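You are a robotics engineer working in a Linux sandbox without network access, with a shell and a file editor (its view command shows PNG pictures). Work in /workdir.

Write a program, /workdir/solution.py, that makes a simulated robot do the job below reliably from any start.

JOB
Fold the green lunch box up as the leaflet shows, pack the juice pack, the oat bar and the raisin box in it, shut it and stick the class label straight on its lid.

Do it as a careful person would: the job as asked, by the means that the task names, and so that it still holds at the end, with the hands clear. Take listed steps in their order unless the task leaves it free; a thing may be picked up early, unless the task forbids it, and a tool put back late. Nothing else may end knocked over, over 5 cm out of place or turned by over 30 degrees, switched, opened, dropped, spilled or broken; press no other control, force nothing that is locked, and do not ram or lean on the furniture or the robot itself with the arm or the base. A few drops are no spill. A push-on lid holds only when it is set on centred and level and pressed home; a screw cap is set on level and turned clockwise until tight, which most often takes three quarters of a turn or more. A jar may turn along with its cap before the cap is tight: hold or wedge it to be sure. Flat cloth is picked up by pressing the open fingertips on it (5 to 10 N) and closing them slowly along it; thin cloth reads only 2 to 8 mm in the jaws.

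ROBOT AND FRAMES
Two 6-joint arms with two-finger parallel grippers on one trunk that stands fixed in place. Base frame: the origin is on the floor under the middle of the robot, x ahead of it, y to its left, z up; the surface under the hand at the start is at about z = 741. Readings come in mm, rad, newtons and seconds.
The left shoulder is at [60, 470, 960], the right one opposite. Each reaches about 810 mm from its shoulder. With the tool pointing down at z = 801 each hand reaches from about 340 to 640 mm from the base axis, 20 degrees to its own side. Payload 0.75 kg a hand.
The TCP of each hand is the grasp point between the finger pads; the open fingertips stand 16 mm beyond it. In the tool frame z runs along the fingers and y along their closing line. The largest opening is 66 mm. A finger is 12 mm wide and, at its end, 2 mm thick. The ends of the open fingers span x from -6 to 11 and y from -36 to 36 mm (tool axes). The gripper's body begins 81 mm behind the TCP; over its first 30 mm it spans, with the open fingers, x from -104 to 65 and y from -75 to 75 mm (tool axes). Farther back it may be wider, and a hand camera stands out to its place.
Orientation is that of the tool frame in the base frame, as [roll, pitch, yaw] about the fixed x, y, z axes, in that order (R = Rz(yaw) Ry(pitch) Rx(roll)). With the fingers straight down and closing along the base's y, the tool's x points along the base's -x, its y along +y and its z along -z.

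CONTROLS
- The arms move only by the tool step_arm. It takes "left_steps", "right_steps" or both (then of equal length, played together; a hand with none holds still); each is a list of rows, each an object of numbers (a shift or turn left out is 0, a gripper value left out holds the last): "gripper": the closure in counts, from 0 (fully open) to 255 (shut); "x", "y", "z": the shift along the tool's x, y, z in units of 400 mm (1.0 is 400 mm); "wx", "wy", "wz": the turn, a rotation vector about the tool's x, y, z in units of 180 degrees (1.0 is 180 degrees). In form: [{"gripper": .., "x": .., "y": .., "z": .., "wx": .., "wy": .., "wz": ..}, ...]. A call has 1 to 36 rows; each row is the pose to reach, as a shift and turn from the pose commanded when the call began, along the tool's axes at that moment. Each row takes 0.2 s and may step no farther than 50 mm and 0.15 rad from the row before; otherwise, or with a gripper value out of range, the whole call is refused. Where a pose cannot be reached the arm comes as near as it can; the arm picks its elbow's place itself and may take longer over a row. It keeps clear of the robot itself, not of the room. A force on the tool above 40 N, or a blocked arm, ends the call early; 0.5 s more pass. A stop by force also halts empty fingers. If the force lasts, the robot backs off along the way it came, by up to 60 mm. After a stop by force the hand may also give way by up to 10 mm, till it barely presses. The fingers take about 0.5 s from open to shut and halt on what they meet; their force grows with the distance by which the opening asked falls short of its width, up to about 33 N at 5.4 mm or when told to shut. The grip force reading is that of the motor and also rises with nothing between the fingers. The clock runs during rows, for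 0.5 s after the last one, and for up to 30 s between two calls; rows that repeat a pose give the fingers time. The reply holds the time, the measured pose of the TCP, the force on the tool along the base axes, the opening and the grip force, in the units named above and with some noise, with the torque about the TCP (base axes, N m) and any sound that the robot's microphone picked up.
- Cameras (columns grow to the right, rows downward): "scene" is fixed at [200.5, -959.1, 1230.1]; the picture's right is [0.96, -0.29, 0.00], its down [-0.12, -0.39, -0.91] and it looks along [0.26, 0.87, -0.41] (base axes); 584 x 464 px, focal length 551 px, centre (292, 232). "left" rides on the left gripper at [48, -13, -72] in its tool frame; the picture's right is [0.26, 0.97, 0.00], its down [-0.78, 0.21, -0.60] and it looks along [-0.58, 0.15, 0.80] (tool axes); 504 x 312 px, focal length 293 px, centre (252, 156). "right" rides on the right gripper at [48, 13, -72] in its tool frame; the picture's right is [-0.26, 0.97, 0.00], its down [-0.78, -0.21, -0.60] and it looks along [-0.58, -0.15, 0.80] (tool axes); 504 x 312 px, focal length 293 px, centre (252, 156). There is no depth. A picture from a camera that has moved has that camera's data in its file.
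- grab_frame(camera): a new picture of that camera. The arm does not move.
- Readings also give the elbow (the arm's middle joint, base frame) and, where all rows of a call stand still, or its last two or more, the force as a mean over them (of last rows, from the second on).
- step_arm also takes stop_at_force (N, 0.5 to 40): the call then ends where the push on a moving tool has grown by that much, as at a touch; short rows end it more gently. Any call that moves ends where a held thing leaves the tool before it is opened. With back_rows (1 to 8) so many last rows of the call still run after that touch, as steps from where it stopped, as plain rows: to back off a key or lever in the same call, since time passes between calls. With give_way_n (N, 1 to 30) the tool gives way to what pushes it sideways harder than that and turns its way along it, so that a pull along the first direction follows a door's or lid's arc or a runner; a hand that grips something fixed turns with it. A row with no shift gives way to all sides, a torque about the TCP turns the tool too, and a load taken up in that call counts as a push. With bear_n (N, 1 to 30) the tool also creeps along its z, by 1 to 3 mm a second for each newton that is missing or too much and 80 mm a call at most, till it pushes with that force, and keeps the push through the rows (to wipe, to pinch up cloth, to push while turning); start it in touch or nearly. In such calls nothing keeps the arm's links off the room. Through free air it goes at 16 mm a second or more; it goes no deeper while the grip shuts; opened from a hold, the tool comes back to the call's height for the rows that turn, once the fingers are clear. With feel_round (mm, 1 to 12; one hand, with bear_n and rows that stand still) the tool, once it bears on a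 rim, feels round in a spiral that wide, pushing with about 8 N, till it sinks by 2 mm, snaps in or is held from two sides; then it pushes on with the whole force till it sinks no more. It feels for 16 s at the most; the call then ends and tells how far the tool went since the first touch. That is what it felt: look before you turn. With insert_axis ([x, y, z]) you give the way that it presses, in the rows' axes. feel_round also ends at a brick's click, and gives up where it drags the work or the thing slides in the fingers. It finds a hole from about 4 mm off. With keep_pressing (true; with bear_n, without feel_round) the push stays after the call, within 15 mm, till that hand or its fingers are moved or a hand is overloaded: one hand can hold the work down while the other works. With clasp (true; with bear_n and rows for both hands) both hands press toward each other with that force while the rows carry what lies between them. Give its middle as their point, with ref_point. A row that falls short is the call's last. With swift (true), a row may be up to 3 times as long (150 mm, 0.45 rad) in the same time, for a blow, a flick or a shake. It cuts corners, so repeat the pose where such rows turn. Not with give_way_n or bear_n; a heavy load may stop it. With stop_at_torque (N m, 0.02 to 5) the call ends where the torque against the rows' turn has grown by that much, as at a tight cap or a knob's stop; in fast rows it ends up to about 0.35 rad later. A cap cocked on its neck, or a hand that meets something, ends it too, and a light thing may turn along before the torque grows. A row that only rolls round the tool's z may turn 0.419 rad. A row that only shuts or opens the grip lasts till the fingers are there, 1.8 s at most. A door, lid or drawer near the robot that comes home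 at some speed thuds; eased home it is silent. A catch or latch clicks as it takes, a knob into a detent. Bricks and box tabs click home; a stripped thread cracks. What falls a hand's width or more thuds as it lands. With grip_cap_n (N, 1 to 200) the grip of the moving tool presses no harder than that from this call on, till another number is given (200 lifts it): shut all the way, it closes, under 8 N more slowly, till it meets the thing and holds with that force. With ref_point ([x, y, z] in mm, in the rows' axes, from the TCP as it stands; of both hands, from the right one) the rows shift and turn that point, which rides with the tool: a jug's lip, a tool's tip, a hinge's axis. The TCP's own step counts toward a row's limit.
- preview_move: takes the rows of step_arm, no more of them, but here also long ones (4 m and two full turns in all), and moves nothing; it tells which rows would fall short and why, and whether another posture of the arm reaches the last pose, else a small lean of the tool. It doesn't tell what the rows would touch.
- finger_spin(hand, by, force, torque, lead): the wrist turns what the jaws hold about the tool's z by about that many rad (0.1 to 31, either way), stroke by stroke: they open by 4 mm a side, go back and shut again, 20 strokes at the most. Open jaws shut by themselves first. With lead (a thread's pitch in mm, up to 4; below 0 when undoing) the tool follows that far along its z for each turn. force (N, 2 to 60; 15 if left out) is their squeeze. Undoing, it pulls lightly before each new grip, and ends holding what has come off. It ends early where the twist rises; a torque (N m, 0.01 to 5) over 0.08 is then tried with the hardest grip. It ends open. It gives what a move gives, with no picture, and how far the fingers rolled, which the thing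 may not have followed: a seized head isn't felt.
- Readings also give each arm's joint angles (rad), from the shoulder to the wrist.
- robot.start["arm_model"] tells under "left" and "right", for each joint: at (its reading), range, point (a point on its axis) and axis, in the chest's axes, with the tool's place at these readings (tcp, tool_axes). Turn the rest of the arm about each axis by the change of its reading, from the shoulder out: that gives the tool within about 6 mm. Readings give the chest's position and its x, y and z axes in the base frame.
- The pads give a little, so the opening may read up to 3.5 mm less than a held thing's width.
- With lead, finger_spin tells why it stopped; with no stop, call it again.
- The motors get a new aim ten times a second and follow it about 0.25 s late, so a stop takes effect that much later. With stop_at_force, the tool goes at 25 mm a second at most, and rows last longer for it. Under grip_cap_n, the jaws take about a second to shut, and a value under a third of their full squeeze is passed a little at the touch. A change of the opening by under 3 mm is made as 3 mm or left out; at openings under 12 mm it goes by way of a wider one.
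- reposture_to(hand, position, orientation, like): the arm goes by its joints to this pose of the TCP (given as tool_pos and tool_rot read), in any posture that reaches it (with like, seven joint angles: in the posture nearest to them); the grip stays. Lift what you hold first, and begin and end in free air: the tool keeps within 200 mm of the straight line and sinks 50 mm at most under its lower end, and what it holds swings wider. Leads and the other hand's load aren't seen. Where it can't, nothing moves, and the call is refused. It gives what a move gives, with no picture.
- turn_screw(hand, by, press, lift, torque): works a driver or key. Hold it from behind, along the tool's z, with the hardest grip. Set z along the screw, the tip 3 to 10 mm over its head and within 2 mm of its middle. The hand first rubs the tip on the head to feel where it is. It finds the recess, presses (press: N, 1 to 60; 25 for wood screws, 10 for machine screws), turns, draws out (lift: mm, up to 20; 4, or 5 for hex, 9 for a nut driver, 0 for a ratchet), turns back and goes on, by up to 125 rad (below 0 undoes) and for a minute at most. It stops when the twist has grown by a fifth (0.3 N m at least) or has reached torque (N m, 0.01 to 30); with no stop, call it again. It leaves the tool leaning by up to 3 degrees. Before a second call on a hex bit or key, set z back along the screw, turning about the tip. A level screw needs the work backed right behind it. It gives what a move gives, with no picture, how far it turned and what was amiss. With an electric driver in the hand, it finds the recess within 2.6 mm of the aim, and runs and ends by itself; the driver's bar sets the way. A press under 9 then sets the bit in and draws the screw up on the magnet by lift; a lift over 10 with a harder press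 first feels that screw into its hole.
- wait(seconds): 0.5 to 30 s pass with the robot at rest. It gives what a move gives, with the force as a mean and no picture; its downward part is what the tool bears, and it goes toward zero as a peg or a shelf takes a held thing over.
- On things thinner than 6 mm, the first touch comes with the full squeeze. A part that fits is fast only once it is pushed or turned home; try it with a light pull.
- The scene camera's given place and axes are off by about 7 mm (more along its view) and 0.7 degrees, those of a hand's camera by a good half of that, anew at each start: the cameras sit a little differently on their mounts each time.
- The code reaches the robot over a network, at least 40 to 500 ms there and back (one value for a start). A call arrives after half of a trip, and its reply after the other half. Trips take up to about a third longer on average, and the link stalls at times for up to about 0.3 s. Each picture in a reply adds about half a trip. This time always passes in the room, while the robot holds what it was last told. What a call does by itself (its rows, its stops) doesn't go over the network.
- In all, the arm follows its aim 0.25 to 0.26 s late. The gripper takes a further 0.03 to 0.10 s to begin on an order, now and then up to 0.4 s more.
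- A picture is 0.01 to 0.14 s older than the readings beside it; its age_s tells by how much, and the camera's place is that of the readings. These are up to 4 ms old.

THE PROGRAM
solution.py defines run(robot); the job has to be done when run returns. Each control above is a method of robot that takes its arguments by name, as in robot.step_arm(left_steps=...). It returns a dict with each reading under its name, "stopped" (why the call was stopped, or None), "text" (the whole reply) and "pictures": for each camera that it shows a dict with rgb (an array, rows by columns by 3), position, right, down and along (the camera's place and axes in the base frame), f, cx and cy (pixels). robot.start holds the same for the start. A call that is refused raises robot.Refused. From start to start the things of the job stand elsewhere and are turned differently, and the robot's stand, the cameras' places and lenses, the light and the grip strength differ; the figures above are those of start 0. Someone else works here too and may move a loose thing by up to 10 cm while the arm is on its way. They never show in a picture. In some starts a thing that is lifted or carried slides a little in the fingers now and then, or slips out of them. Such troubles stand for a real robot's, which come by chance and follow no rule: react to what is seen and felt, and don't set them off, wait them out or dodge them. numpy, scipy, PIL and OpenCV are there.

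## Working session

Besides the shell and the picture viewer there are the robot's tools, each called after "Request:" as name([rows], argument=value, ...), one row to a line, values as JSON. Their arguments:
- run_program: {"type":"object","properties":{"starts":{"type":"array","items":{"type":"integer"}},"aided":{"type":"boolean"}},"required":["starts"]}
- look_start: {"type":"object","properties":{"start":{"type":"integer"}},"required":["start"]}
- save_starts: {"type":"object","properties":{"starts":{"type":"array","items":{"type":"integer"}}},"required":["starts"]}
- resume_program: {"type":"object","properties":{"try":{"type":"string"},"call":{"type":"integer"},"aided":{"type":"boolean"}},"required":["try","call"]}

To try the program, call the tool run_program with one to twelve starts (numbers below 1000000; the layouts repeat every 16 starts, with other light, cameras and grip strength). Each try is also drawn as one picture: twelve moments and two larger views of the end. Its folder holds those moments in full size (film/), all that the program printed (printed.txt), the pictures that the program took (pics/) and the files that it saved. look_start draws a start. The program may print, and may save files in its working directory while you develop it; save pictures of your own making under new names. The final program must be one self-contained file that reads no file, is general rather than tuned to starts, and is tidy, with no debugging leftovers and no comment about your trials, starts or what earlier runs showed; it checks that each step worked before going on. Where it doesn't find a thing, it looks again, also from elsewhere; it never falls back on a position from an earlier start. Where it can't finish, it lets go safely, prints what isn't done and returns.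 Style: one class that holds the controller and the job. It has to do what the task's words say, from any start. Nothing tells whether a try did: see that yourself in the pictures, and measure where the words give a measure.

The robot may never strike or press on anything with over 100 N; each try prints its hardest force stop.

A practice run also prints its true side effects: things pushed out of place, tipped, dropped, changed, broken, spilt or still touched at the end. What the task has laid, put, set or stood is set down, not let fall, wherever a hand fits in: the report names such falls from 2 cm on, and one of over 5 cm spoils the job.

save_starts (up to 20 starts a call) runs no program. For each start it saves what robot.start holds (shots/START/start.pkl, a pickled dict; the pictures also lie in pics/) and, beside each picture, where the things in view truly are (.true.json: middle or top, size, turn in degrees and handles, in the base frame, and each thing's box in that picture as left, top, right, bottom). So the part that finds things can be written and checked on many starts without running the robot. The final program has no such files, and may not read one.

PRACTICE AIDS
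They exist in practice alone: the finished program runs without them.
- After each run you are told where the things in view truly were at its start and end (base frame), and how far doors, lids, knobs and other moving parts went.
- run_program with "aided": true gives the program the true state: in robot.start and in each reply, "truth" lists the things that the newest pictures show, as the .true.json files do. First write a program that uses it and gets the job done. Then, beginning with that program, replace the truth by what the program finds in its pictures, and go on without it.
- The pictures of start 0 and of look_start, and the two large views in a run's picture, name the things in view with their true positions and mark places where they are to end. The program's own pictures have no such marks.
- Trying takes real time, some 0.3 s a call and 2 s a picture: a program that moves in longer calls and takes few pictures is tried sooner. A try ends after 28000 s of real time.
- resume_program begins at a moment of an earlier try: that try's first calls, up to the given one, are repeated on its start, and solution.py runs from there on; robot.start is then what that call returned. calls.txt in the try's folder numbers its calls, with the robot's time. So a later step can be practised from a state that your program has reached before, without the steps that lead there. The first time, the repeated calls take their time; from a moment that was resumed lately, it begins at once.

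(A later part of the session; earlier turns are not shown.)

```bash
cd /workdir; cat dev/src/00_head.py; cat dev/src/60_fold.py
```

```text
"""Folds the lunch box, packs it, shuts it and labels it.

Lengths are in mm, joint angles in rad, all other angles in degrees; poses are 4x4 matrices.
The box frame lies under the middle of the floor: x along the long side, y toward the lid, z up.
"""
import contextlib
import itertools
from collections import Counter, namedtuple
from types import SimpleNamespace

import cv2
import numpy as np
from numpy.linalg import inv, norm
from scipy.ndimage import distance_transform_edt
from scipy.optimize import least_squares
from scipy.sparse import csgraph, csr_matrix
from scipy.spatial import ConvexHull, cKDTree
from scipy.spatial.transform import Rotation

X, Y, Z = np.eye(3)
ORIGIN = np.zeros(3)


def vec(*values):
    return np.array(values, float)


def unit(v):
    return v / np.maximum(norm(v, axis=-1, keepdims=True), 1e-12)


def sin(degrees):
    return np.sin(np.radians(degrees))


def cos(degrees):
    return np.cos(np.radians(degrees))


def polar(radius, degrees):
    return radius * vec(cos(degrees), sin(degrees))


def wrap(angle, period=360):
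    return (angle + period / 2) % period - period / 2


def bearing(v):
    return np.degrees(np.arctan2(v[1], v[0]))


def shift(v):
    pose = np.eye(4)
    pose[:3, 3] = v
    return pose


def turn(axis, degrees=1.0, about=ORIGIN):
    pose = np.eye(4)
    pose[:3, :3] = cv2.Rodrigues(np.radians(degrees) * axis)[0]
    pose[:3, 3] = about - pose[:3, :3] @ about
    return pose


def frame(origin, z, y):
    """The pose with this origin and z axis whose y axis is as near to y as can be."""
    z = unit(z)
    y = unit(y - z * (y @ z))
    pose = shift(origin)
    pose[:3, :3] = np.c_[np.cross(y, z), y, z]
    return pose


def apply(pose, points):
    return points @ pose[:3, :3].T + pose[:3, 3]


def standing(places, height):
    """The level poses at places (x, y, yaw)."""
    poses = np.tile(np.eye(4), (len(places), 1, 1))
    poses[:, :2, 0], poses[:, :2, 1] = polar(1, places[:, 2]).T, polar(1, places[:, 2] + 90).T
    poses[:, :2, 3], poses[:, 2, 3] = places[:, :2], height
    return poses


def turn_between(a, b):
    """Rotation vector (degrees, in the axes of a) that takes pose a to pose b."""
    return np.degrees(cv2.Rodrigues(a[:3, :3].T @ b[:3, :3])[0].ravel())


def blend(a, b, share):
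    pose = a @ turn(turn_between(a, b), share)
    pose[:3, 3] += share * (b[:3, 3] - a[:3, 3])
    return pose


def corners(xs, ys, zs):
    return np.array(list(itertools.product(xs, ys, zs)), float)


def spread(low, high, spacing):
    return np.linspace(low, high, int(np.ceil(abs(high - low) / spacing)) + 1)


def through(*keys, spacing=6.0):
    """Rows of numbers that run through the key rows in even steps."""
    keys = np.array(keys, float)
    return np.vstack([keys[:1]] + [np.linspace(a, b, int(np.abs(b - a).max() / spacing) + 2)[1:] for a, b in zip(keys, keys[1:])])


def thinned(points, spacing):
    return points[np.unique(np.round(points / spacing) @ (1e8, 1e4, 1), return_index=True)[1]]


def solid(points, spacing=12.0):
    """A convex body: its corners, its bounding planes and a cloud of points on its surface."""
    hull = ConvexHull(points)
    cloud = []
    for a, b, c in points[hull.simplices]:
        n = int(np.ceil(max(norm(b - a), norm(c - a), norm(c - b)) / spacing))
        i, j = np.triu_indices(n + 1)
        cloud.append(a + np.outer(i, b - a) / n + np.outer(n - j, c - a) / n)
    return SimpleNamespace(corners=points, planes=np.unique(hull.equations.round(3), axis=0),
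                           cloud=thinned(np.vstack([points] + cloud), 0.7 * spacing))


def choices(**options):
    """All combinations of the options, those of the earliest values first."""
    picks = sorted(itertools.product(*(range(len(v)) for v in options.values())), key=sum)
    return [{name: values[i] for (name, values), i in zip(options.items(), pick)} for pick in picks]


# The arms.
HANDS = ('left', 'right')
SHOULDER = {'left': vec(60.1, 470, 960.1), 'right': vec(60.1, -470, 960.1)}
JOINT_SIGN = {'left': vec(-1, 1, 1, -1, 1, -1), 'right': np.ones(6)}
UPPER_ARM, ELBOW_OFFSET, FOREARM, HAND = 305.8, 0.1962, 300.0, 199.8
JOINT_LOW = vec(-2.2, -1.7, 0.42, -2.98, -1.77, -2.98)
JOINT_HIGH = vec(2.2, 1.2, 3.0, 2.98, 2.15, 2.98)
SOFTNESS = vec(0, 2.89, 2.03, 15, 10, 40) / 1e6
JOINT_AXES = (2, 1, 1, 2, 1, 2)
PARKED = vec(0, -0.9, 2.45, 0, 1.0, 0)
OPEN = 66.0
TIP = vec(2.5, 0, 16)
MOUNT = {hand: turn(Z, skew) @ frame(vec(50, 0, -73), vec(-0.597, 0, 0.802), -X) for hand, skew in zip(HANDS, (-15, 15))}

# The blank, lying flat: panel -> (parent, direction away from the crease, crease's distance, outline for x >= 0).
CARD = 3.0
MIDDLE_PANELS = {
    'floor': (None, Y, 0, [(97, -54), (97, 54)]),
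    'front': ('floor', -Y, 54, [(0, -101), (5.5, -102.5), (9.5, -106.5), (11, -112.7), (96.5, -112.7), (96.5, -54)]),
    'back': ('floor', Y, 54, [(96.5, 54), (96.5, 113.3)]),
    'lid': ('back', Y, 112, [(88.5, 112), (88.5, 218.5)]),
    'flap': ('lid', Y, 216.5, [(82.8, 216.5), (82.6, 254.1), (77, 264.9), (65.8, 271.3)]),
}
SIDE_PANELS = {
    'front ear': ('front', X, 95, [(95, -110.6), (120.7, -109.1), (145.7, -95), (145.8, -61.5), (141, -56.7), (95, -58.1)]),
    'back ear': ('back', X, 95, [(95, 58.1), (141, 56.7), (145.8, 61.5), (145.7, 95), (120.7, 109.1), (95, 110.6)]),
    'outer': ('floor', X, 98.2, [(98.2, -56), (158, -55.3), (158, 55.3), (98.2, 56)]),
    'top': ('outer', X, 156.2, [(156.2, -51.5), (163, -51.3), (163, 51.3), (156.2, 51.5)]),
    'inner': ('top', X, 163, [(163, -51.3), (221, -48.2), (221, 48.2), (163, 51.3)]),
    'wing': ('lid', X, 87, [(87, 115.1), (102.1, 120.5), (112.3, 128), (122.8, 139), (136.9, 160.6), (136.9, 194.8), (87, 212.7)]),
}
SIDES = {'left': -1, 'right': 1}
INNER, OUTER = 1, -1

# The food: size, and the hue (degrees) of the wrapper.
FOOD = {'juice pack': (vec(45, 78, 30), 26), 'oat bar': (vec(32, 84, 17), 217), 'raisin box': (vec(42, 60, 18), 274)}

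# The label lies on the feeder, its header toward +y; the leaflet leans back toward +x.
LABEL = corners((-30, 30), (-40, 40), (0,))
HEADER = corners((-30, 30), (17, 40), (0,))
FEEDER = corners((-60, 60), (-17, 102), (-75, 0))
LEAFLET = np.array([(0, 190, 0), (0, -190, 0), (155, -190, 268), (155, 190, 268)], float)

# The estimate: the box's place on the table, its creases, then a block of errors for each camera.
BOX_X, BOX_Y, TABLE, YAW, TIPPED = range(5)
PLACE = [BOX_X, BOX_Y, YAW]
CREASES = slice(5, 21)
BLOCK = {'left': 21, 'right': 34, 'scene': 47}
STATES = 60

# A stroke of one hand. plan(**variant) gives its legs, each a list of (pose, opening) waypoints, and act(legs, **variant)
# runs them. The hand may meet the moving panels and the things it is touching; the points in support must lie on the table.
Stroke = namedtuple('Stroke', 'name plan act variants moving touching support', defaults=((), (), (ORIGIN,)))


class Setback(Exception):
    """A step did not go as it should."""


class Slipped(Setback):
    """What the fingers held has left them."""


class LunchBoxJob:
    """The controller of both arms, what is known of the scene, and the steps of the job."""

    def __init__(self, robot):
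        self.robot = robot
        self.reply = robot.start
        self.random = np.random.default_rng(0)
        self.aim = {hand: self.read_joints(hand) for hand in HANDS}
        self.command = {hand: self.read_pose(hand) for hand in HANDS}
        self.friction = {hand: np.zeros(6) for hand in HANDS}
        self.opening = {hand: OPEN for hand in HANDS}
        self.hand = 'left'
        self.workers = list(HANDS)
        self.load = []
        self.push = 0.0
        self.adrift = set()
        self.clicks = 0
        self.done = set()
        self.tries = Counter()
        self.build_robot()
        self.build_blank()
        self.things = {}
        self.casts = {camera: [] for camera in BLOCK}
        self.state = np.zeros(STATES)
        self.state[TABLE] = 741
        arm = [2.0] * 6 + [0.4] * 3 + [3.0] * 3 + [0.7]
        scene = [1e-3] * 6 + [0.7] * 3 + [6.0, 6.0, 12.0, 0.7]
        self.covariance = np.diag(np.r_[30, 30, 8, 8, 0.01, [0.3] * 16, arm, arm, scene] ** 2)

    # ---- Folding ----

    def across(self, name, along=0.0, flip=1, pitch=0.0, base=None):
        """Gives a maker of waypoints in the plane across a crease.

        Its point is (outward, upward) from the crease, and its lean is the direction from the
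        fingertips to the wrist, counted like the crease's angle. Pitch leans the hand along the crease.
        """
        panel = self.panels[name]
        base = self.panel_poses()[panel.parent] if base is None else base
        plane = np.array([panel.out, Z])

        def waypoint(point, lean, opening, finger=0):
            back = polar(1, lean) @ plane
            origin = panel.pivot + along * panel.axis + point @ plane + 4.9 * abs(sin(pitch)) * back
            pose = frame(origin, -back * cos(pitch) - panel.axis * sin(pitch), flip * polar(1, lean + 90) @ plane)
            return self.at_tip(base @ pose, opening, finger * flip)
        return waypoint

    def carried_by(self, name):
        return [key for key, panel in self.panels.items() if self.panels[name].index in panel.chain]

    def pose_of(self, name, angles):
        return self.panel_poses(self.bent(angles))[name]

    @staticmethod
    def spring_back(peak):
        """The angle that a crease keeps of the largest that it was bent to."""
        return 0.58 * peak - 7

    def grip_legs(self, name, edge, heading, flip, poses, slacks=(), axis=None, depth=17.0, opening=30.0):
        """Takes a panel by its faces at a point of its edge, with the wrist toward heading, and leads it through poses.

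        With slack, the hand stays behind the panel by that angle about the axis, and only the outer fingertip pushes it.
        """
        grip = frame(vec(*edge, CARD / 2), -vec(*polar(1, heading), 0), flip * Z)
        first = poses[0] @ grip
        first[:3, 3] = apply(self.panel_poses()[name], grip[:3, 3])
        aside = first @ shift(-flip * np.clip((first[2, 3] - self.state[TABLE] - 12) / 2, 5, opening / 2) * Y)
        reach = min(depth, (aside[2, 3] - self.state[TABLE] - 4) / max(-first[2, 2], 0.01))
        grip = grip @ shift(depth * Z)
        axis = self.panels[name].axis if axis is None else axis
        back = shift(-CARD / 2 * Z) @ grip
        lead = [self.at_tip(pose @ turn(axis, -slack, back[:3, 3]) @ back, 4 + depth * sin(min(slack, 90)) + slack / 15, OUTER * flip)
                if slack else self.at_tip(pose @ grip, 0) for pose, slack in itertools.zip_longest(poses, slacks)]
        return dict(enter=[self.at_tip(aside @ shift(ahead * Z), wide, OUTER * flip)
                           for ahead, wide in ((-50, opening + 20), (-12, opening), (reach, opening))],
                    grip=[self.at_tip(blend(first @ shift(reach * Z), poses[0] @ grip, 0.7), 9), lead[0]],
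                    lead=lead[1:],
                    leave=[self.at_tip(poses[-1] @ grip @ shift(-out * Z), wide)
                           for out, wide in ((0, 12), (0, 24), (depth + 12, 24), (depth + 55, OPEN))])

    def lead(self, legs):
        """Runs the legs of a grip on a panel's faces. False if the fingers missed the card."""
        self.move(legs['enter'], stride=12)
        self.move(legs['grip'], stride=8, dwell=2)
        if not 1.0 < self.width() < 5.0:
            self.move(legs['enter'][::-1], stride=15)
            return False
        self.move(legs['lead'])
        self.move(legs['leave'])
        return True

    def bending(self, name, plan, variants, moving=None, **more):
        """The stroke that takes a panel so far over that it springs back to where it is wanted."""
        def act(legs, peak, **_):
            self.expect({name: self.spring_back(peak) if self.lead(legs) else self.angle(name)})
        return Stroke(f'fold the {name}', plan, act, variants, moving or self.carried_by(name), **more)

    def sliding(self, places):
        """Slides the box along places by its front wall."""
        now = self.angle('front')

        def plan(angles, x, lean, flip):
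            poses = [self.pose_of('front', {'front': a}) for a in spread(*angles, 6)]
            poses += list(standing(places, self.state[TABLE]) @ inv(self.footing()) @ poses[-1])
            return self.grip_legs('front', (x, -112.7), lean - 90, flip, poses, depth=24)

        def act(legs, **_):
            if self.lead(legs):
                self.state = self.placed(places[-1])
            self.expect({'front': max(now, 45)})

        angles = [(now, now)] if now > 50 else [(max(now, 39), 90), (62, 90), (55, 60)] if now > 16 else ()
        return Stroke('slide the box', plan, act, choices(angles=angles, x=(28, -28), lean=(0, 25, -25), flip=(1, -1)), self.panels)

    def dragging(self, places):
        """Drags the box along places under the fingertips; it cannot be turned that way."""
        def plan(y, flip):
            poses = standing(places, self.state[TABLE]) @ frame(vec(0, y, CARD), -Z, flip * X)
            return dict(enter=[self.at_tip(shift(height * Z) @ poses[0], OPEN) for height in (80, 8, 1)],
                        lead=[self.at_tip(pose, OPEN) for pose in poses],
                        leave=[self.at_tip(shift(height * Z) @ poses[-1], OPEN) for height in (5, 90)])

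        def act(legs, **_):
            self.move(legs['enter'], stride=15)
            self.move(legs['lead'][:1], push=10, dwell=1)
            self.move(legs['lead'], stride=15, push=10)
            self.move(legs['leave'])
            self.state = self.placed(places[-1])
            self.review(slide=20)

        return Stroke('drag the box', plan, act, choices(y=(30, 0), flip=(1, -1)))

    def pinching(self, name, alongs):
        """Bends a flat panel up: one finger pins the card behind the crease, the other lifts the edge."""
        dips = (2.4, 2.0, 2.8, 1.5, 2.4, 3.3, 1.0, 2.0)
        dip = dips[self.tries[f'lift the {name}'] % len(dips)]

        def plan(tilt, short=0.0, **place):
            at = self.across(name, base=self.footing(), **place)
            length, angle = self.panels[name].length, max(self.angle(name), 0)
            slant = min(angle + dip, 16)
            lean = 90 + angle - slant
            heel = vec(-4.6, CARD / 2)
            span = length * (cos(slant) - 0.06 * sin(slant)) - heel[0]
            wide = min(span + 4, OPEN)
            return dict(enter=[at(heel + polar(height, lean), lean, wide, INNER) for height in (75, 6 + length * sin(slant))],
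                        touch=[at(heel + polar(1, lean), lean, wide, INNER)],
                        press=[at(heel, lean, wide, INNER)],
                        lift=[at(heel, a, span - short - 5 - 3.3 * ((a - lean + 15) // 22), INNER)
                              for a in (lean, lean, *spread(lean, 90 + tilt, 7.6))],
                        leave=[at(heel + (0, 3), 85 + tilt, span - 4, INNER), at(heel + (0, 6), 110, wide, INNER),
                               at(heel + (15, 0) + polar(80, 110), 110, OPEN, INNER)])

        def act(legs, **variant):
            push = 22 if self.angle(name) < 5 else 16
            self.move(legs['enter'], stride=15)
            self.settle(legs['enter'][-1], 1.2)
            with contextlib.suppress(Setback):
                self.move(legs['touch'], stride=4)
                self.move(legs['press'], dwell=2, push=push)
                miss = apply(self.tool(), TIP) - apply(legs['press'][0][0], TIP)
                legs = plan(short=miss @ self.footing()[:3, :3] @ self.panels[name].out, **variant)
                self.move(legs['lift'], swing=8, push=0.8 * push)
            self.move(legs['leave'])
            self.expect({name: 28}, 25, slide=6)

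        return Stroke(f'lift the {name}', plan, act, choices(tilt=(50, 40), along=alongs, pitch=(0, 12, -12), flip=(1, -1)), self.carried_by(name))

    def raising_front(self):
        def plan(peak, start, x, lean, flip):
            angles = through([max(self.angle('front'), start)], [peak], [peak], [self.spring_back(peak) + 4])
            return self.grip_legs('front', (x, -112.7), lean - 90, flip, [self.pose_of('front', {'front': a}) for a, in angles])

        if self.angle('front') < 19:
            return self.pinching('front', (40, -40))
        return self.bending('front', plan, choices(peak=(147, 140), start=(38, 62), x=(35, -35), lean=(0, 25, -25), flip=(1, -1)))

    def raising_back(self, side):
        """The back wall has no free edge, so it is led by an ear."""
        x, ear = SIDES[side], f'{side} back ear'

        def plan(peak, lean, flip):
            start = max(self.angle('back') + 3, 18)
            keys = (start, max(self.angle(ear), 64 - 1.2 * start)), (90, 5), *[(peak, -12)] * 3, (self.spring_back(peak) + 4, 5)
            poses = [self.pose_of(ear, {'back': a, ear: e}) for a, e in through(*keys)]
            return self.grip_legs(ear, (133 * x, 102), 90 - x * lean, flip, poses, depth=22)

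        if self.angle(ear) + self.angle('back') < 27:
            return self.pinching(ear, (-78 * x,))
        return self.bending('back', plan, choices(peak=(145, 142), lean=(35, 42), flip=(1, -1)))

    def turning_ear(self, name):
        """While the ear is turned, the far end of its wall is pressed on the table, so that the box does not turn along."""
        wall = self.panels[name].parent
        x, y = self.panels[name].out[0], self.panels[wall].out[1]

        def plan(peak, lean, flip):
            footing = self.footing()
            keys = (self.angle(name), 0), (90, 3), *[(peak, 6)] * 2, (90, 3), (self.spring_back(peak) + 3, 0)
            poses = [footing @ turn(-x * Y, heel, 100 * x * X) @ inv(footing) @ self.pose_of(name, {name: angle})
                     for angle, heel in through(*keys)]
            edge = np.interp(lean, (0, 40), (131, 145)) * x, np.interp(lean, (0, 40), (103.5, 95.5)) * y
            return self.grip_legs(name, edge, y * (90 - x * lean), flip, poses, depth=20)

        peaks, leans = ((148,), (10, 25, -5)) if wall == 'front' else ((130, 125), (45, 43, 48))
        return self.bending(name, plan, choices(peak=peaks, lean=leans, flip=(1, -1)))

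    def heeling(self, side):
        """Heels the tray over on the crease of a side wall, by the front ear, so that the table bends the crease."""
        x, outer, ear = SIDES[side], self.panels[f'{side} outer'], f'{side} front ear'

        def plan(peak, lean, flip):
            footing, now = self.footing(), (self.angle('front'), self.angle(ear))
            keys = (*now, 0, 0), (90, 90, 0, 0), (90, 90, 12, 2), (90, 90, peak, 2), (90, 90, peak, 2), (90, 90, 0, 0), (*now, 0, 0)
            poses = [shift(-sink * Z) @ footing @ turn(-outer.axis, heel, outer.pivot) @ inv(footing) @ self.pose_of(ear, {'front': wall, ear: e})
                     for wall, e, heel, sink in through(*keys)]
            return self.grip_legs(ear, (125 * x, -107), -90 - x * lean, flip, poses, depth=32)

        return self.bending(f'{side} outer', plan, choices(peak=(53,), lean=(0, -10), flip=(1, -1)), self.panels, support=[170 * x * X])

    def creasing(self, side):
        """Takes a side wall so deep that the fingers span its two upper creases, and bends the lowest one alone."""
        name = f'{side} outer'

        def plan(peak, **place):
            at, angle, rest = self.across(name, **place), self.angle(name), self.spring_back(peak) + 2
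            lean = max(angle + 3, 28)

            def under(depth, gap):
                return at(np.maximum(polar(123, angle) - polar(depth, lean) - polar(gap, lean + 90), 1), lean, OPEN, OUTER)

            def holding(angle, opening=0, radius=45):
                return at(polar(radius, angle), angle, opening)

            return dict(enter=[under(-45, 8), under(-8, 14), under(78, np.clip(angle - 15, 5, 14))],
                        grip=[holding(lean + 7, 6), holding(lean + 7)],
                        lead=[holding(a) for a, in through([lean + 7], [peak], [peak], [rest])],
                        leave=[holding(rest, 14), holding(rest, 36), holding(rest, 36, 135), holding(rest, OPEN, 175)])

        x = SIDES[side]
        return self.bending(name, plan, choices(peak=(94,), along=(6 * x,), pitch=(0, 10 * x), flip=(1, -1)))

    def rolling(self, side):
        """Curls a side wall up by its edge, pushes it down inside with one fingertip, and squeezes and leans it into its slots."""
        names = [f'{side} {part}' for part in ('outer', 'top', 'inner')]
        x, inner = SIDES[side], names[-1]

        def plan(pitch, flip):
            keys = through((66, 4, 4, 0), (88, 17, 15, 0), (85, 38, 17, 0), (85, 56, 24, 25), (85, 60, 35, 100))
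            legs = self.grip_legs(inner, (221 * x, 0), 90 - x * (90 + pitch), flip,
                                  [self.pose_of(inner, dict(zip(names, key))) for key in keys], keys[:, 3], depth=22)
            del legs['leave']
            at = self.across(names[0], 0, flip, x * pitch, self.footing())
            low = self.across(names[0], 6 * x, flip, x * (pitch + 4), self.footing())

            def pushing(slope, out, lean, opening=None):
                tip = vec(-3, 62.5) + polar(out, 180 + slope)
                return at(tip, lean, opening or 4 - tip[0], INNER)

            return dict(legs, swap=[pushing(0, 38, 78, 5), pushing(2, 38, 104, 5), pushing(7, 38, 104, OPEN), pushing(12, 38, 78, OPEN)],
                        push=[pushing(22, 42, 84), pushing(38, 44, 90), pushing(55, 45, 90)],
                        squeeze=[at(vec(-3.4, 18), 90, 0)],
                        regrip=[low(vec(-4, 16), 90, opening) for opening in (14, 0)],
                        lean=[(low(vec(-8, 16), 90 + lean, 8 + 40 * sin(lean), INNER)[0], 0) for lean in np.arange(4, 37, 3.5)],
                        leave=[low(vec(4, height), 90, OPEN, OUTER) for height in (22, 110)])

        def act(legs, **_):
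            clicks = self.clicks
            self.move(legs['enter'], stride=12)
            self.move(legs['grip'], stride=8, dwell=2)
            held = sum(opening == 0 for _, opening in legs['lead'])
            self.move(legs['lead'][:held])
            self.insist(legs['lead'][held:][::-3][::-1], swing=4)
            self.insist(legs['swap'] + legs['push'], stride=6)
            self.insist(legs['squeeze'], stride=8, dwell=3)
            for _ in range(40):
                if self.width() > 10:
                    self.note(self.robot.wait(seconds=5))
            if 6 < self.width() < 10:
                self.insist(legs['regrip'], dwell=2)
                self.insist(legs['regrip'][-1:], dwell=3, push=20)
                for i, (pose, _) in enumerate(legs['lean']):
                    latched = self.clicks >= clicks + 2
                    self.insist([(pose, 0)], swing=0.1, push=21 + 1.2 * i)
                    if latched:
                        break
                self.insist([(pose, self.width() + 20)], dwell=3)
            self.insist(legs['leave'])
            if self.clicks >= clicks + 2:
                self.done.add(side)
                self.state = self.bent({name: 89 for name in names + ['front', 'back', f'{side} front ear', f'{side} back ear']})
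            self.review([(['front'], 60, 92), (['back'], 60, 92)], slide=15)

        return Stroke(f'lock the {side} wall', plan, act, choices(pitch=(22, 26), flip=(x, -x)), names + ['front'])

    def tray_strokes(self):
        """The strokes that can come next in folding the tray."""
        if self.angle('front') < 50 and self.angle('back') < 40:
            return [self.raising_front()]
        if self.angle('back') < 40:
            return [self.raising_back(side) for side in SIDES if self.angle(f'{side} back ear') > max(self.angle(f'{s} back ear') for s in SIDES) - 10]
        strokes = []
        for side in SIDES:
            ears = [name for name in (f'{side} front ear', f'{side} back ear') if self.angle(name) < 52]
            if ears:
                strokes += map(self.turning_ear, ears)
            elif self.angle(f'{side} outer') < 33:
                strokes.append(self.heeling(side) if self.angle(f'{side} outer') < 15 else self.creasing(side))
        return strokes or [self.rolling(side) for side in SIDES if side not in self.done]

    def righting(self):
        """Nudges the back wall upright by the flap; let go slowly, it stays some degrees steeper for a while."""
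        def plan(x, lean, flip):
            grip = frame(vec(x, 250, 0), -vec(*polar(1, 90 - np.sign(x) * lean), 0), flip * Z)
            low, high = (self.pose_of('flap', {'back': angle}) @ grip for angle in (self.angle('back') - 7, 84))
            low[:3, :3] = high[:3, :3] = blend(low, high, 0.5)[:3, :3]
            out = self.at_tip(low @ shift(-70 * Z), OPEN, OUTER * flip)
            low, high = (self.at_tip(pose, OPEN, OUTER * flip) for pose in (low, high))
            return dict(enter=[out, low], lead=[high, low], leave=[out])

        def act(legs, **_):
            self.move(legs['enter'])
            self.move(legs['lead'], stride=14)
            self.move(legs['leave'])
            self.state = self.bent({'back': 70})

        return Stroke('right the back wall', plan, act, choices(x=(55, -55), lean=(0, 35, 70), flip=(1, -1)), self.carried_by('back'))
```

```bash
cd /workdir; cat dev/src/10_arm.py dev/src/20_world.py
```

```text
    # ---- Kinematics and motion ----

    @staticmethod
    def links(hand, q):
        """Poses of the waist, upper arm, forearm, rolled forearm, wrist and tool."""
        q = np.degrees(q)
        offset = np.degrees(ELBOW_OFFSET)
        waist = shift(SHOULDER[hand]) @ turn(Z, q[0])
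        upper = waist @ turn(Y, q[1] + offset)
        fore = upper @ shift(UPPER_ARM * Z) @ turn(Y, q[2] - offset)
        rolled = fore @ shift(FOREARM * Z) @ turn(Z, q[3])
        wrist = rolled @ turn(Y, q[4])
        return waist, upper, fore, rolled, wrist, wrist @ shift(HAND * Z) @ turn(Z, q[5])

    def forward(self, hand, q):
        return self.links(hand, q)[-1]

    @staticmethod
    def inverse(hand, poses, bend):
        """Joint angles for each pose, with the wrist bent down (bend = 1) or up (-1)."""
        poses = np.asarray(poses)
        x, y, z = np.moveaxis(poses[..., :3, 3] - HAND * poses[..., :3, 2] - SHOULDER[hand], -1, 0)
        waist = np.arctan2(y, x)
        elbow = np.arccos(np.clip((x * x + y * y + z * z - UPPER_ARM ** 2 - FOREARM ** 2) / (2 * UPPER_ARM * FOREARM), -1, 1))
        shoulder = np.arctan2(np.hypot(x, y), z) - np.arctan2(FOREARM * np.sin(elbow), UPPER_ARM + FOREARM * np.cos(elbow))
        x, y, z = np.moveaxis(poses[..., :3, :3], (-2, -1), (0, 1))
        x, y = x * np.cos(waist) + y * np.sin(waist), y * np.cos(waist) - x * np.sin(waist)
        x, z = x * np.cos(shoulder + elbow) - z * np.sin(shoulder + elbow), z * np.cos(shoulder + elbow) + x * np.sin(shoulder + elbow)
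        return np.stack([waist, shoulder - ELBOW_OFFSET, elbow + ELBOW_OFFSET, np.arctan2(bend * y[2], bend * x[2]),
                         bend * np.arccos(np.clip(z[2], -1, 1)), np.arctan2(bend * z[1], -bend * z[0])], -1)

    @staticmethod
    def joint_room(qs):
        """How far (rad) a run of postures keeps from the joints' ends, from a straight wrist and from a jump."""
        room = np.minimum(np.minimum(qs - JOINT_LOW, JOINT_HIGH - qs), np.abs(qs[..., 4:5]) - 0.2).min((-2, -1))
        return np.minimum(room, 0.8 - np.abs(np.diff(qs, axis=-2)).max((-2, -1), initial=0))

    @staticmethod
    def lag(q, direction):
        """How far the soft joints stay behind their aim, by friction and by the arm's weight."""
        _, upper, fore, rolled, _, tool = LunchBoxJob.links('left', np.r_[0, q[1:]])
        hand = np.cross(tool[:3, :3] @ vec(-10, 0, 85), -0.00736 * Z)
        elbow = hand[1] + 0.01128 * (rolled[0, 3] - fore[0, 3])
        shoulder = elbow + 0.0207 * (fore[0, 3] - upper[0, 3])
        sag = vec(0, 2.89 * shoulder, 2.03 * elbow, 15 * hand @ fore[:3, 2], 10 * hand @ rolled[:3, 1], 40 * hand @ tool[:3, 2])
        return (direction * vec(2.5, 3.6 + 1.5 * abs(shoulder), 5.5, 2.5, 4, 2.5) - sag) / 1000

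    def offsets(self, hand):
        """The true joint angles less their readings."""
        return np.radians(self.state[BLOCK[hand]:BLOCK[hand] + 6])

    def read_pose(self, hand):
        pose = shift(self.reply[hand + '_tool_pos'])
        pose[:3, :3] = Rotation.from_euler('xyz', self.reply[hand + '_tool_rot']).as_matrix()
        return pose

    def read_joints(self, hand):
        return np.delete(np.array(self.reply[hand + '_joint angles'], float), 2) * JOINT_SIGN[hand]

    def posture(self, hand):
        return self.read_joints(hand) + self.offsets(hand)

    def tool(self):
        """Where the working hand truly is."""
        return self.forward(self.hand, self.posture(self.hand))

    def width(self):
        return self.reply[self.hand + '_gripper_width']

    def note(self, reply):
        self.reply = reply
        self.clicks += sum(line.count('click') for line in reply['text'].splitlines() if line.startswith('heard'))

    def reposture(self, hand, q):
        pose = self.forward(hand, q)
        self.note(self.robot.reposture_to(
            hand=hand, position=pose[:3, 3].tolist(), like=np.insert(q * JOINT_SIGN[hand], 2, 0).tolist(),
            orientation=Rotation.from_matrix(pose[:3, :3]).as_euler('xyz').tolist()))
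        self.command[hand], self.aim[hand] = pose, self.read_joints(hand)
        self.adrift.discard(hand)

    def drive(self, hand, qs, openings, **options):
        """Runs a hand through postures (as read), one a row, aiming ahead by the joints' lag."""
        poses = []
        for q in qs:
            self.friction[hand] = np.clip(self.friction[hand] + (q - self.aim[hand]) / 0.001, -1, 1)
            self.aim[hand] = q
            poses.append(self.forward(hand, q + self.lag(q, self.friction[hand])))
        poses, openings = self.rows([(self.command[hand], self.opening[hand])] + list(zip(poses, openings)),
                                    *(1 + 2 * options.get('swift', False)) * vec(49, 8.4))
        openings = self.in_steps(self.opening[hand], openings)
        for first in range(0, len(poses), 36):
            base, rows = self.command[hand], []
            for pose, opening in zip(poses[first:first + 36], openings[first:]):
                values = np.r_[apply(inv(base), pose[:3, 3]) / 400, turn_between(base, pose) / 180,
                               np.clip(255 * (1 - opening / OPEN), 0, 255)]
                rows.append(dict(zip(('x', 'y', 'z', 'wx', 'wy', 'wz', 'gripper'), values.tolist())))
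            self.note(self.robot.step_arm(**{hand + '_steps': rows}, **options))
            self.command[hand], self.opening[hand] = pose, opening
            if self.reply['stopped']:
                self.command[hand], self.aim[hand] = self.read_pose(hand), self.read_joints(hand)
                self.push = 0.0
                self.adrift.add(hand)
                raise (Slipped if 'left the tool' in self.reply['stopped'] else Setback)(self.reply['stopped'])

    @staticmethod
    def rows(waypoints, stride=32.0, swing=6.0):
        """Cuts the way between (pose, opening) waypoints into rows; the first waypoint is left out."""
        poses, openings = [], []
        for (a, wide_a), (b, wide_b) in zip(waypoints, waypoints[1:]):
            n = int(np.ceil(max(norm(b[:3, 3] - a[:3, 3]) / stride, norm(turn_between(a, b)) / swing,
                                abs(wide_b - wide_a) / min(stride, 22), 0.01)))
            for share in np.arange(1, n + 1) / n:
                poses.append(blend(a, b, share))
                openings.append(wide_a + share * (wide_b - wide_a))
        return poses, openings

    def move(self, waypoints, stride=32.0, swing=6.0, dwell=0, push=0.0, **options):
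        """Moves the working hand through (true pose, opening) waypoints; by the last it presses down with push (N)."""
        hand = self.hand
        q = self.aim[hand] + self.offsets(hand)
        q -= self.push * self.give(q)
        poses, openings = self.rows([(self.forward(hand, q), self.opening[hand])] + list(waypoints), stride, swing)
        qs = self.inverse(hand, poses + poses[-1:] * dwell, np.sign(q[4]))
        if self.joint_room(np.vstack([q, qs])) < -0.1:
            raise Setback('the hand cannot follow the way')
        qs += [force * self.give(q) for q, force in zip(qs, np.linspace(push and self.push, push, len(qs) + 1)[1:])]
        self.push = push
        self.drive(hand, qs - self.offsets(hand), openings + openings[-1:] * dwell, **options)

    def insist(self, waypoints, **how):
        """A move in which card may slide out from between the fingers."""
        for waypoint in waypoints:
            for _ in range(6):
                with contextlib.suppress(Slipped):
                    self.move([waypoint], **how)
                    break

    def settle(self, waypoint, tolerance=1.0):
        """Takes out what is left of the servo error at a waypoint in free air."""
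        for _ in range(4):
            if np.abs(apply(self.tool(), TIP) - apply(waypoint[0], TIP)).max() < tolerance:
                return
            self.aim[self.hand] = self.read_joints(self.hand)
            self.move([waypoint])

    def give(self, q):
        """How far the joints yield to one newton on the fingertips from below."""
        links = self.links(self.hand, q)
        tip = apply(links[-1], TIP)
        return SOFTNESS * [np.cross(tip - link[:3, 3], -Z) @ link[:3, axis] for link, axis in zip(links, JOINT_AXES)]

    @staticmethod
    def in_steps(present, openings):
        """The gripper makes no change under 3 mm, so it is led to its last opening in larger ones."""
        result = [openings[-1]]
        for opening in openings[-2::-1]:
            change = opening - result[0]
            result.insert(0, result[0] if abs(change) < 1.7 else result[0] + np.sign(change) * max(abs(change), 3.3))
        for i, opening in enumerate(result):
            if abs(opening - present) >= 3 or opening in (0, OPEN):
                break
            result[i] = present
        return result

    def bear_down(self, waypoints, most, **how):
        """A move against springy card, with as much push (N) as it takes to keep the fingertips down on their way."""
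        for waypoint in waypoints:
            self.insist([waypoint], push=self.push, **how)
            high = apply(self.tool(), TIP)[2] - apply(waypoint[0], TIP)[2]
            if high > 2 and self.push < most:
                q = self.posture(self.hand)
                softness = apply(self.tool(), TIP)[2] - apply(self.forward(self.hand, q + self.give(q)), TIP)[2]
                self.insist([waypoint], push=min(self.push + high / softness, most))

    # ---- The shapes of the robot, the box and the other things ----

    def build_robot(self):
        finger = np.vstack([corners((-2.4, 7.4), (0, 2), (16,)), corners((-26, 38), (5, 27), (-42, -70))])
        self.fingers = {side: solid(finger * vec(1, side, 1)) for side in (-1, 1)}
        self.gripper = [solid(corners((-22, 28), (-75, 75), (-100, -68))),
                        solid(corners((-40, 30), (-32, 32), (-200, -95))),
                        solid(np.array([(x, y, z) for y in (-24, 24) for x, z in
                                        ((-40, -136), (-40, -118), (-63, -96), (-105, -113), (-94, -138))], float))]
        self.lens = {hand: solid(corners((33, 65), (y - 14, y + 14), (-92, -64))) for hand, y in zip(HANDS, (-13, 13))}
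        self.upper_arm = solid(corners((-65, 35), (-40, 40), (140, UPPER_ARM + 25)), 25)
        self.forearm = solid(corners((-28, 28), (-36, 36), (-FOREARM, 22)), 25)
        self.plate = solid(corners((-100, 172), (-592, 592), (790, 836)), 18)
        self.pedestal = solid(corners((-75, 75), (-75, 75), (-125, 20)), 25)

    def build_blank(self):
        self.panels = {}
        for name, (parent, out, distance, half) in MIDDLE_PANELS.items():
            self.add_panel(name, parent, out, distance, half + [(-x, y) for x, y in half[::-1] if x])
        for side, sign in SIDES.items():
            for name, (parent, out, distance, outline) in SIDE_PANELS.items():
                parent = parent if parent in MIDDLE_PANELS else f'{side} {parent}'
                self.add_panel(f'{side} {name}', parent, sign * out, distance, [(sign * x, y) for x, y in outline[::sign]])
        for name, panel in self.panels.items():
            joined = [other for key, other in self.panels.items() if key == panel.parent or other.parent == name]
            panel.cut = np.array([all(cv2.pointPolygonTest(other.outline, tuple(point[:2]), False) < 0 for other in joined)
                                  for point in panel.rim + 2.5 * panel.outward])

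    def add_panel(self, name, parent, out, distance, outline):
        flat = np.c_[outline, np.zeros(len(outline))]
        rim, outward = [], []
        for a, b in zip(flat, np.roll(flat, -1, axis=0)):
            for share in spread(0, 1, 5 / norm(b - a))[1:-1]:
                rim.append(a + share * (b - a))
                outward.append(np.cross(unit(b - a), Z))
        index = CREASES.start + len(self.panels) - 1
        self.panels[name] = SimpleNamespace(
            parent=parent, index=index, chain=self.panels[parent].chain + [index] if parent else [],
            out=out, axis=np.cross(out, Z), pivot=out * distance + CARD / 2 * Z, length=(flat @ out).max() - distance,
            outline=np.float32(outline), rim=np.array(rim), outward=np.array(outward),
            body=solid(np.vstack([flat, flat + CARD * Z]), 10))

    def angle(self, name):
        return self.state[self.panels[name].index]

    def bent(self, angles):
        """The estimate with some creases at other angles."""
        state = self.state.copy()
        for name, angle in angles.items():
            state[self.panels[name].index] = angle
        return state

    def panel_poses(self, state=None):
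        """For each panel, the pose that takes it from the flat blank to where it is."""
        state = self.state if state is None else state
        poses = {}
        for name, panel in self.panels.items():
            if panel.parent:
                poses[name] = poses[panel.parent] @ turn(panel.axis, state[panel.index], panel.pivot)
            else:
                poses[name] = self.footing(state) @ turn(-X, state[TIPPED], self.panels['back'].pivot)
        return poses

    def footing(self, state=None):
        """The box frame as it is with the floor on the table."""
        state = self.state if state is None else state
        return shift(state[:3]) @ turn(Z, state[YAW])

    def box_bodies(self, state=None, without=()):
        return [(self.panels[name].body, pose) for name, pose in self.panel_poses(state).items() if name not in without]

    def hand_bodies(self, hand, tool):
        return [(body, tool) for body in [self.lens[hand]] + self.gripper]

    def finger_bodies(self, tool, opening):
        return [(body, tool @ shift(side * opening / 2 * Y)) for side, body in self.fingers.items()]

    def arm_bodies(self, hand, q, opening=None):
        """The lens, the gripper and the arm, and with an opening the fingers too."""
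        _, upper, _, rolled, _, tool = self.links(hand, q)
        bodies = self.hand_bodies(hand, tool) + [(self.forearm, rolled), (self.upper_arm, upper)]
        return bodies if opening is None else bodies + self.finger_bodies(tool, opening)

    def room_bodies(self, without=()):
        """The robot's stand and all things but the box."""
        return [(self.plate, np.eye(4))] + [(thing.body, thing.pose) for name, thing in self.things.items() if name not in without]

    @staticmethod
    def cloud(bodies):
        return np.vstack([np.zeros((0, 3))] + [apply(pose, body.cloud) for body, pose in bodies])

    @staticmethod
    def gap(bodies, points, enough=30.0):
        """The least distance, up to enough, from the points to the bodies; below zero inside them."""
        for body, pose in bodies:
            local = (points - pose[:3, 3]) @ pose[:3, :3]
            near = local[((local > body.corners.min(0) - abs(enough)) & (local < body.corners.max(0) + abs(enough))).all(1)]
            if len(near):
                enough = min(enough, (near @ body.planes[:, :3].T + body.planes[:, 3]).max(1).min())
        return enough

    @staticmethod
    def hidden(eye, points, bodies, margin=0.0):
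        """Which of the points lie behind one of the bodies, grown by a margin."""
        result = np.zeros(len(points), bool)
        for body, pose in bodies:
            normals = body.planes[:, :3] @ pose[:3, :3].T
            height = (normals @ (eye - pose[:3, 3]) + body.planes[:, 3] - margin)[:, None]
            rate = normals @ (points - eye).T
            crossing = -height / np.where(rate == 0, 1e-9, rate)
            enter = np.where(rate < 0, crossing, 0).max(0, initial=0)
            result |= enter < np.where(rate >= 0, crossing, 1).min(0, initial=1)
        return result
```

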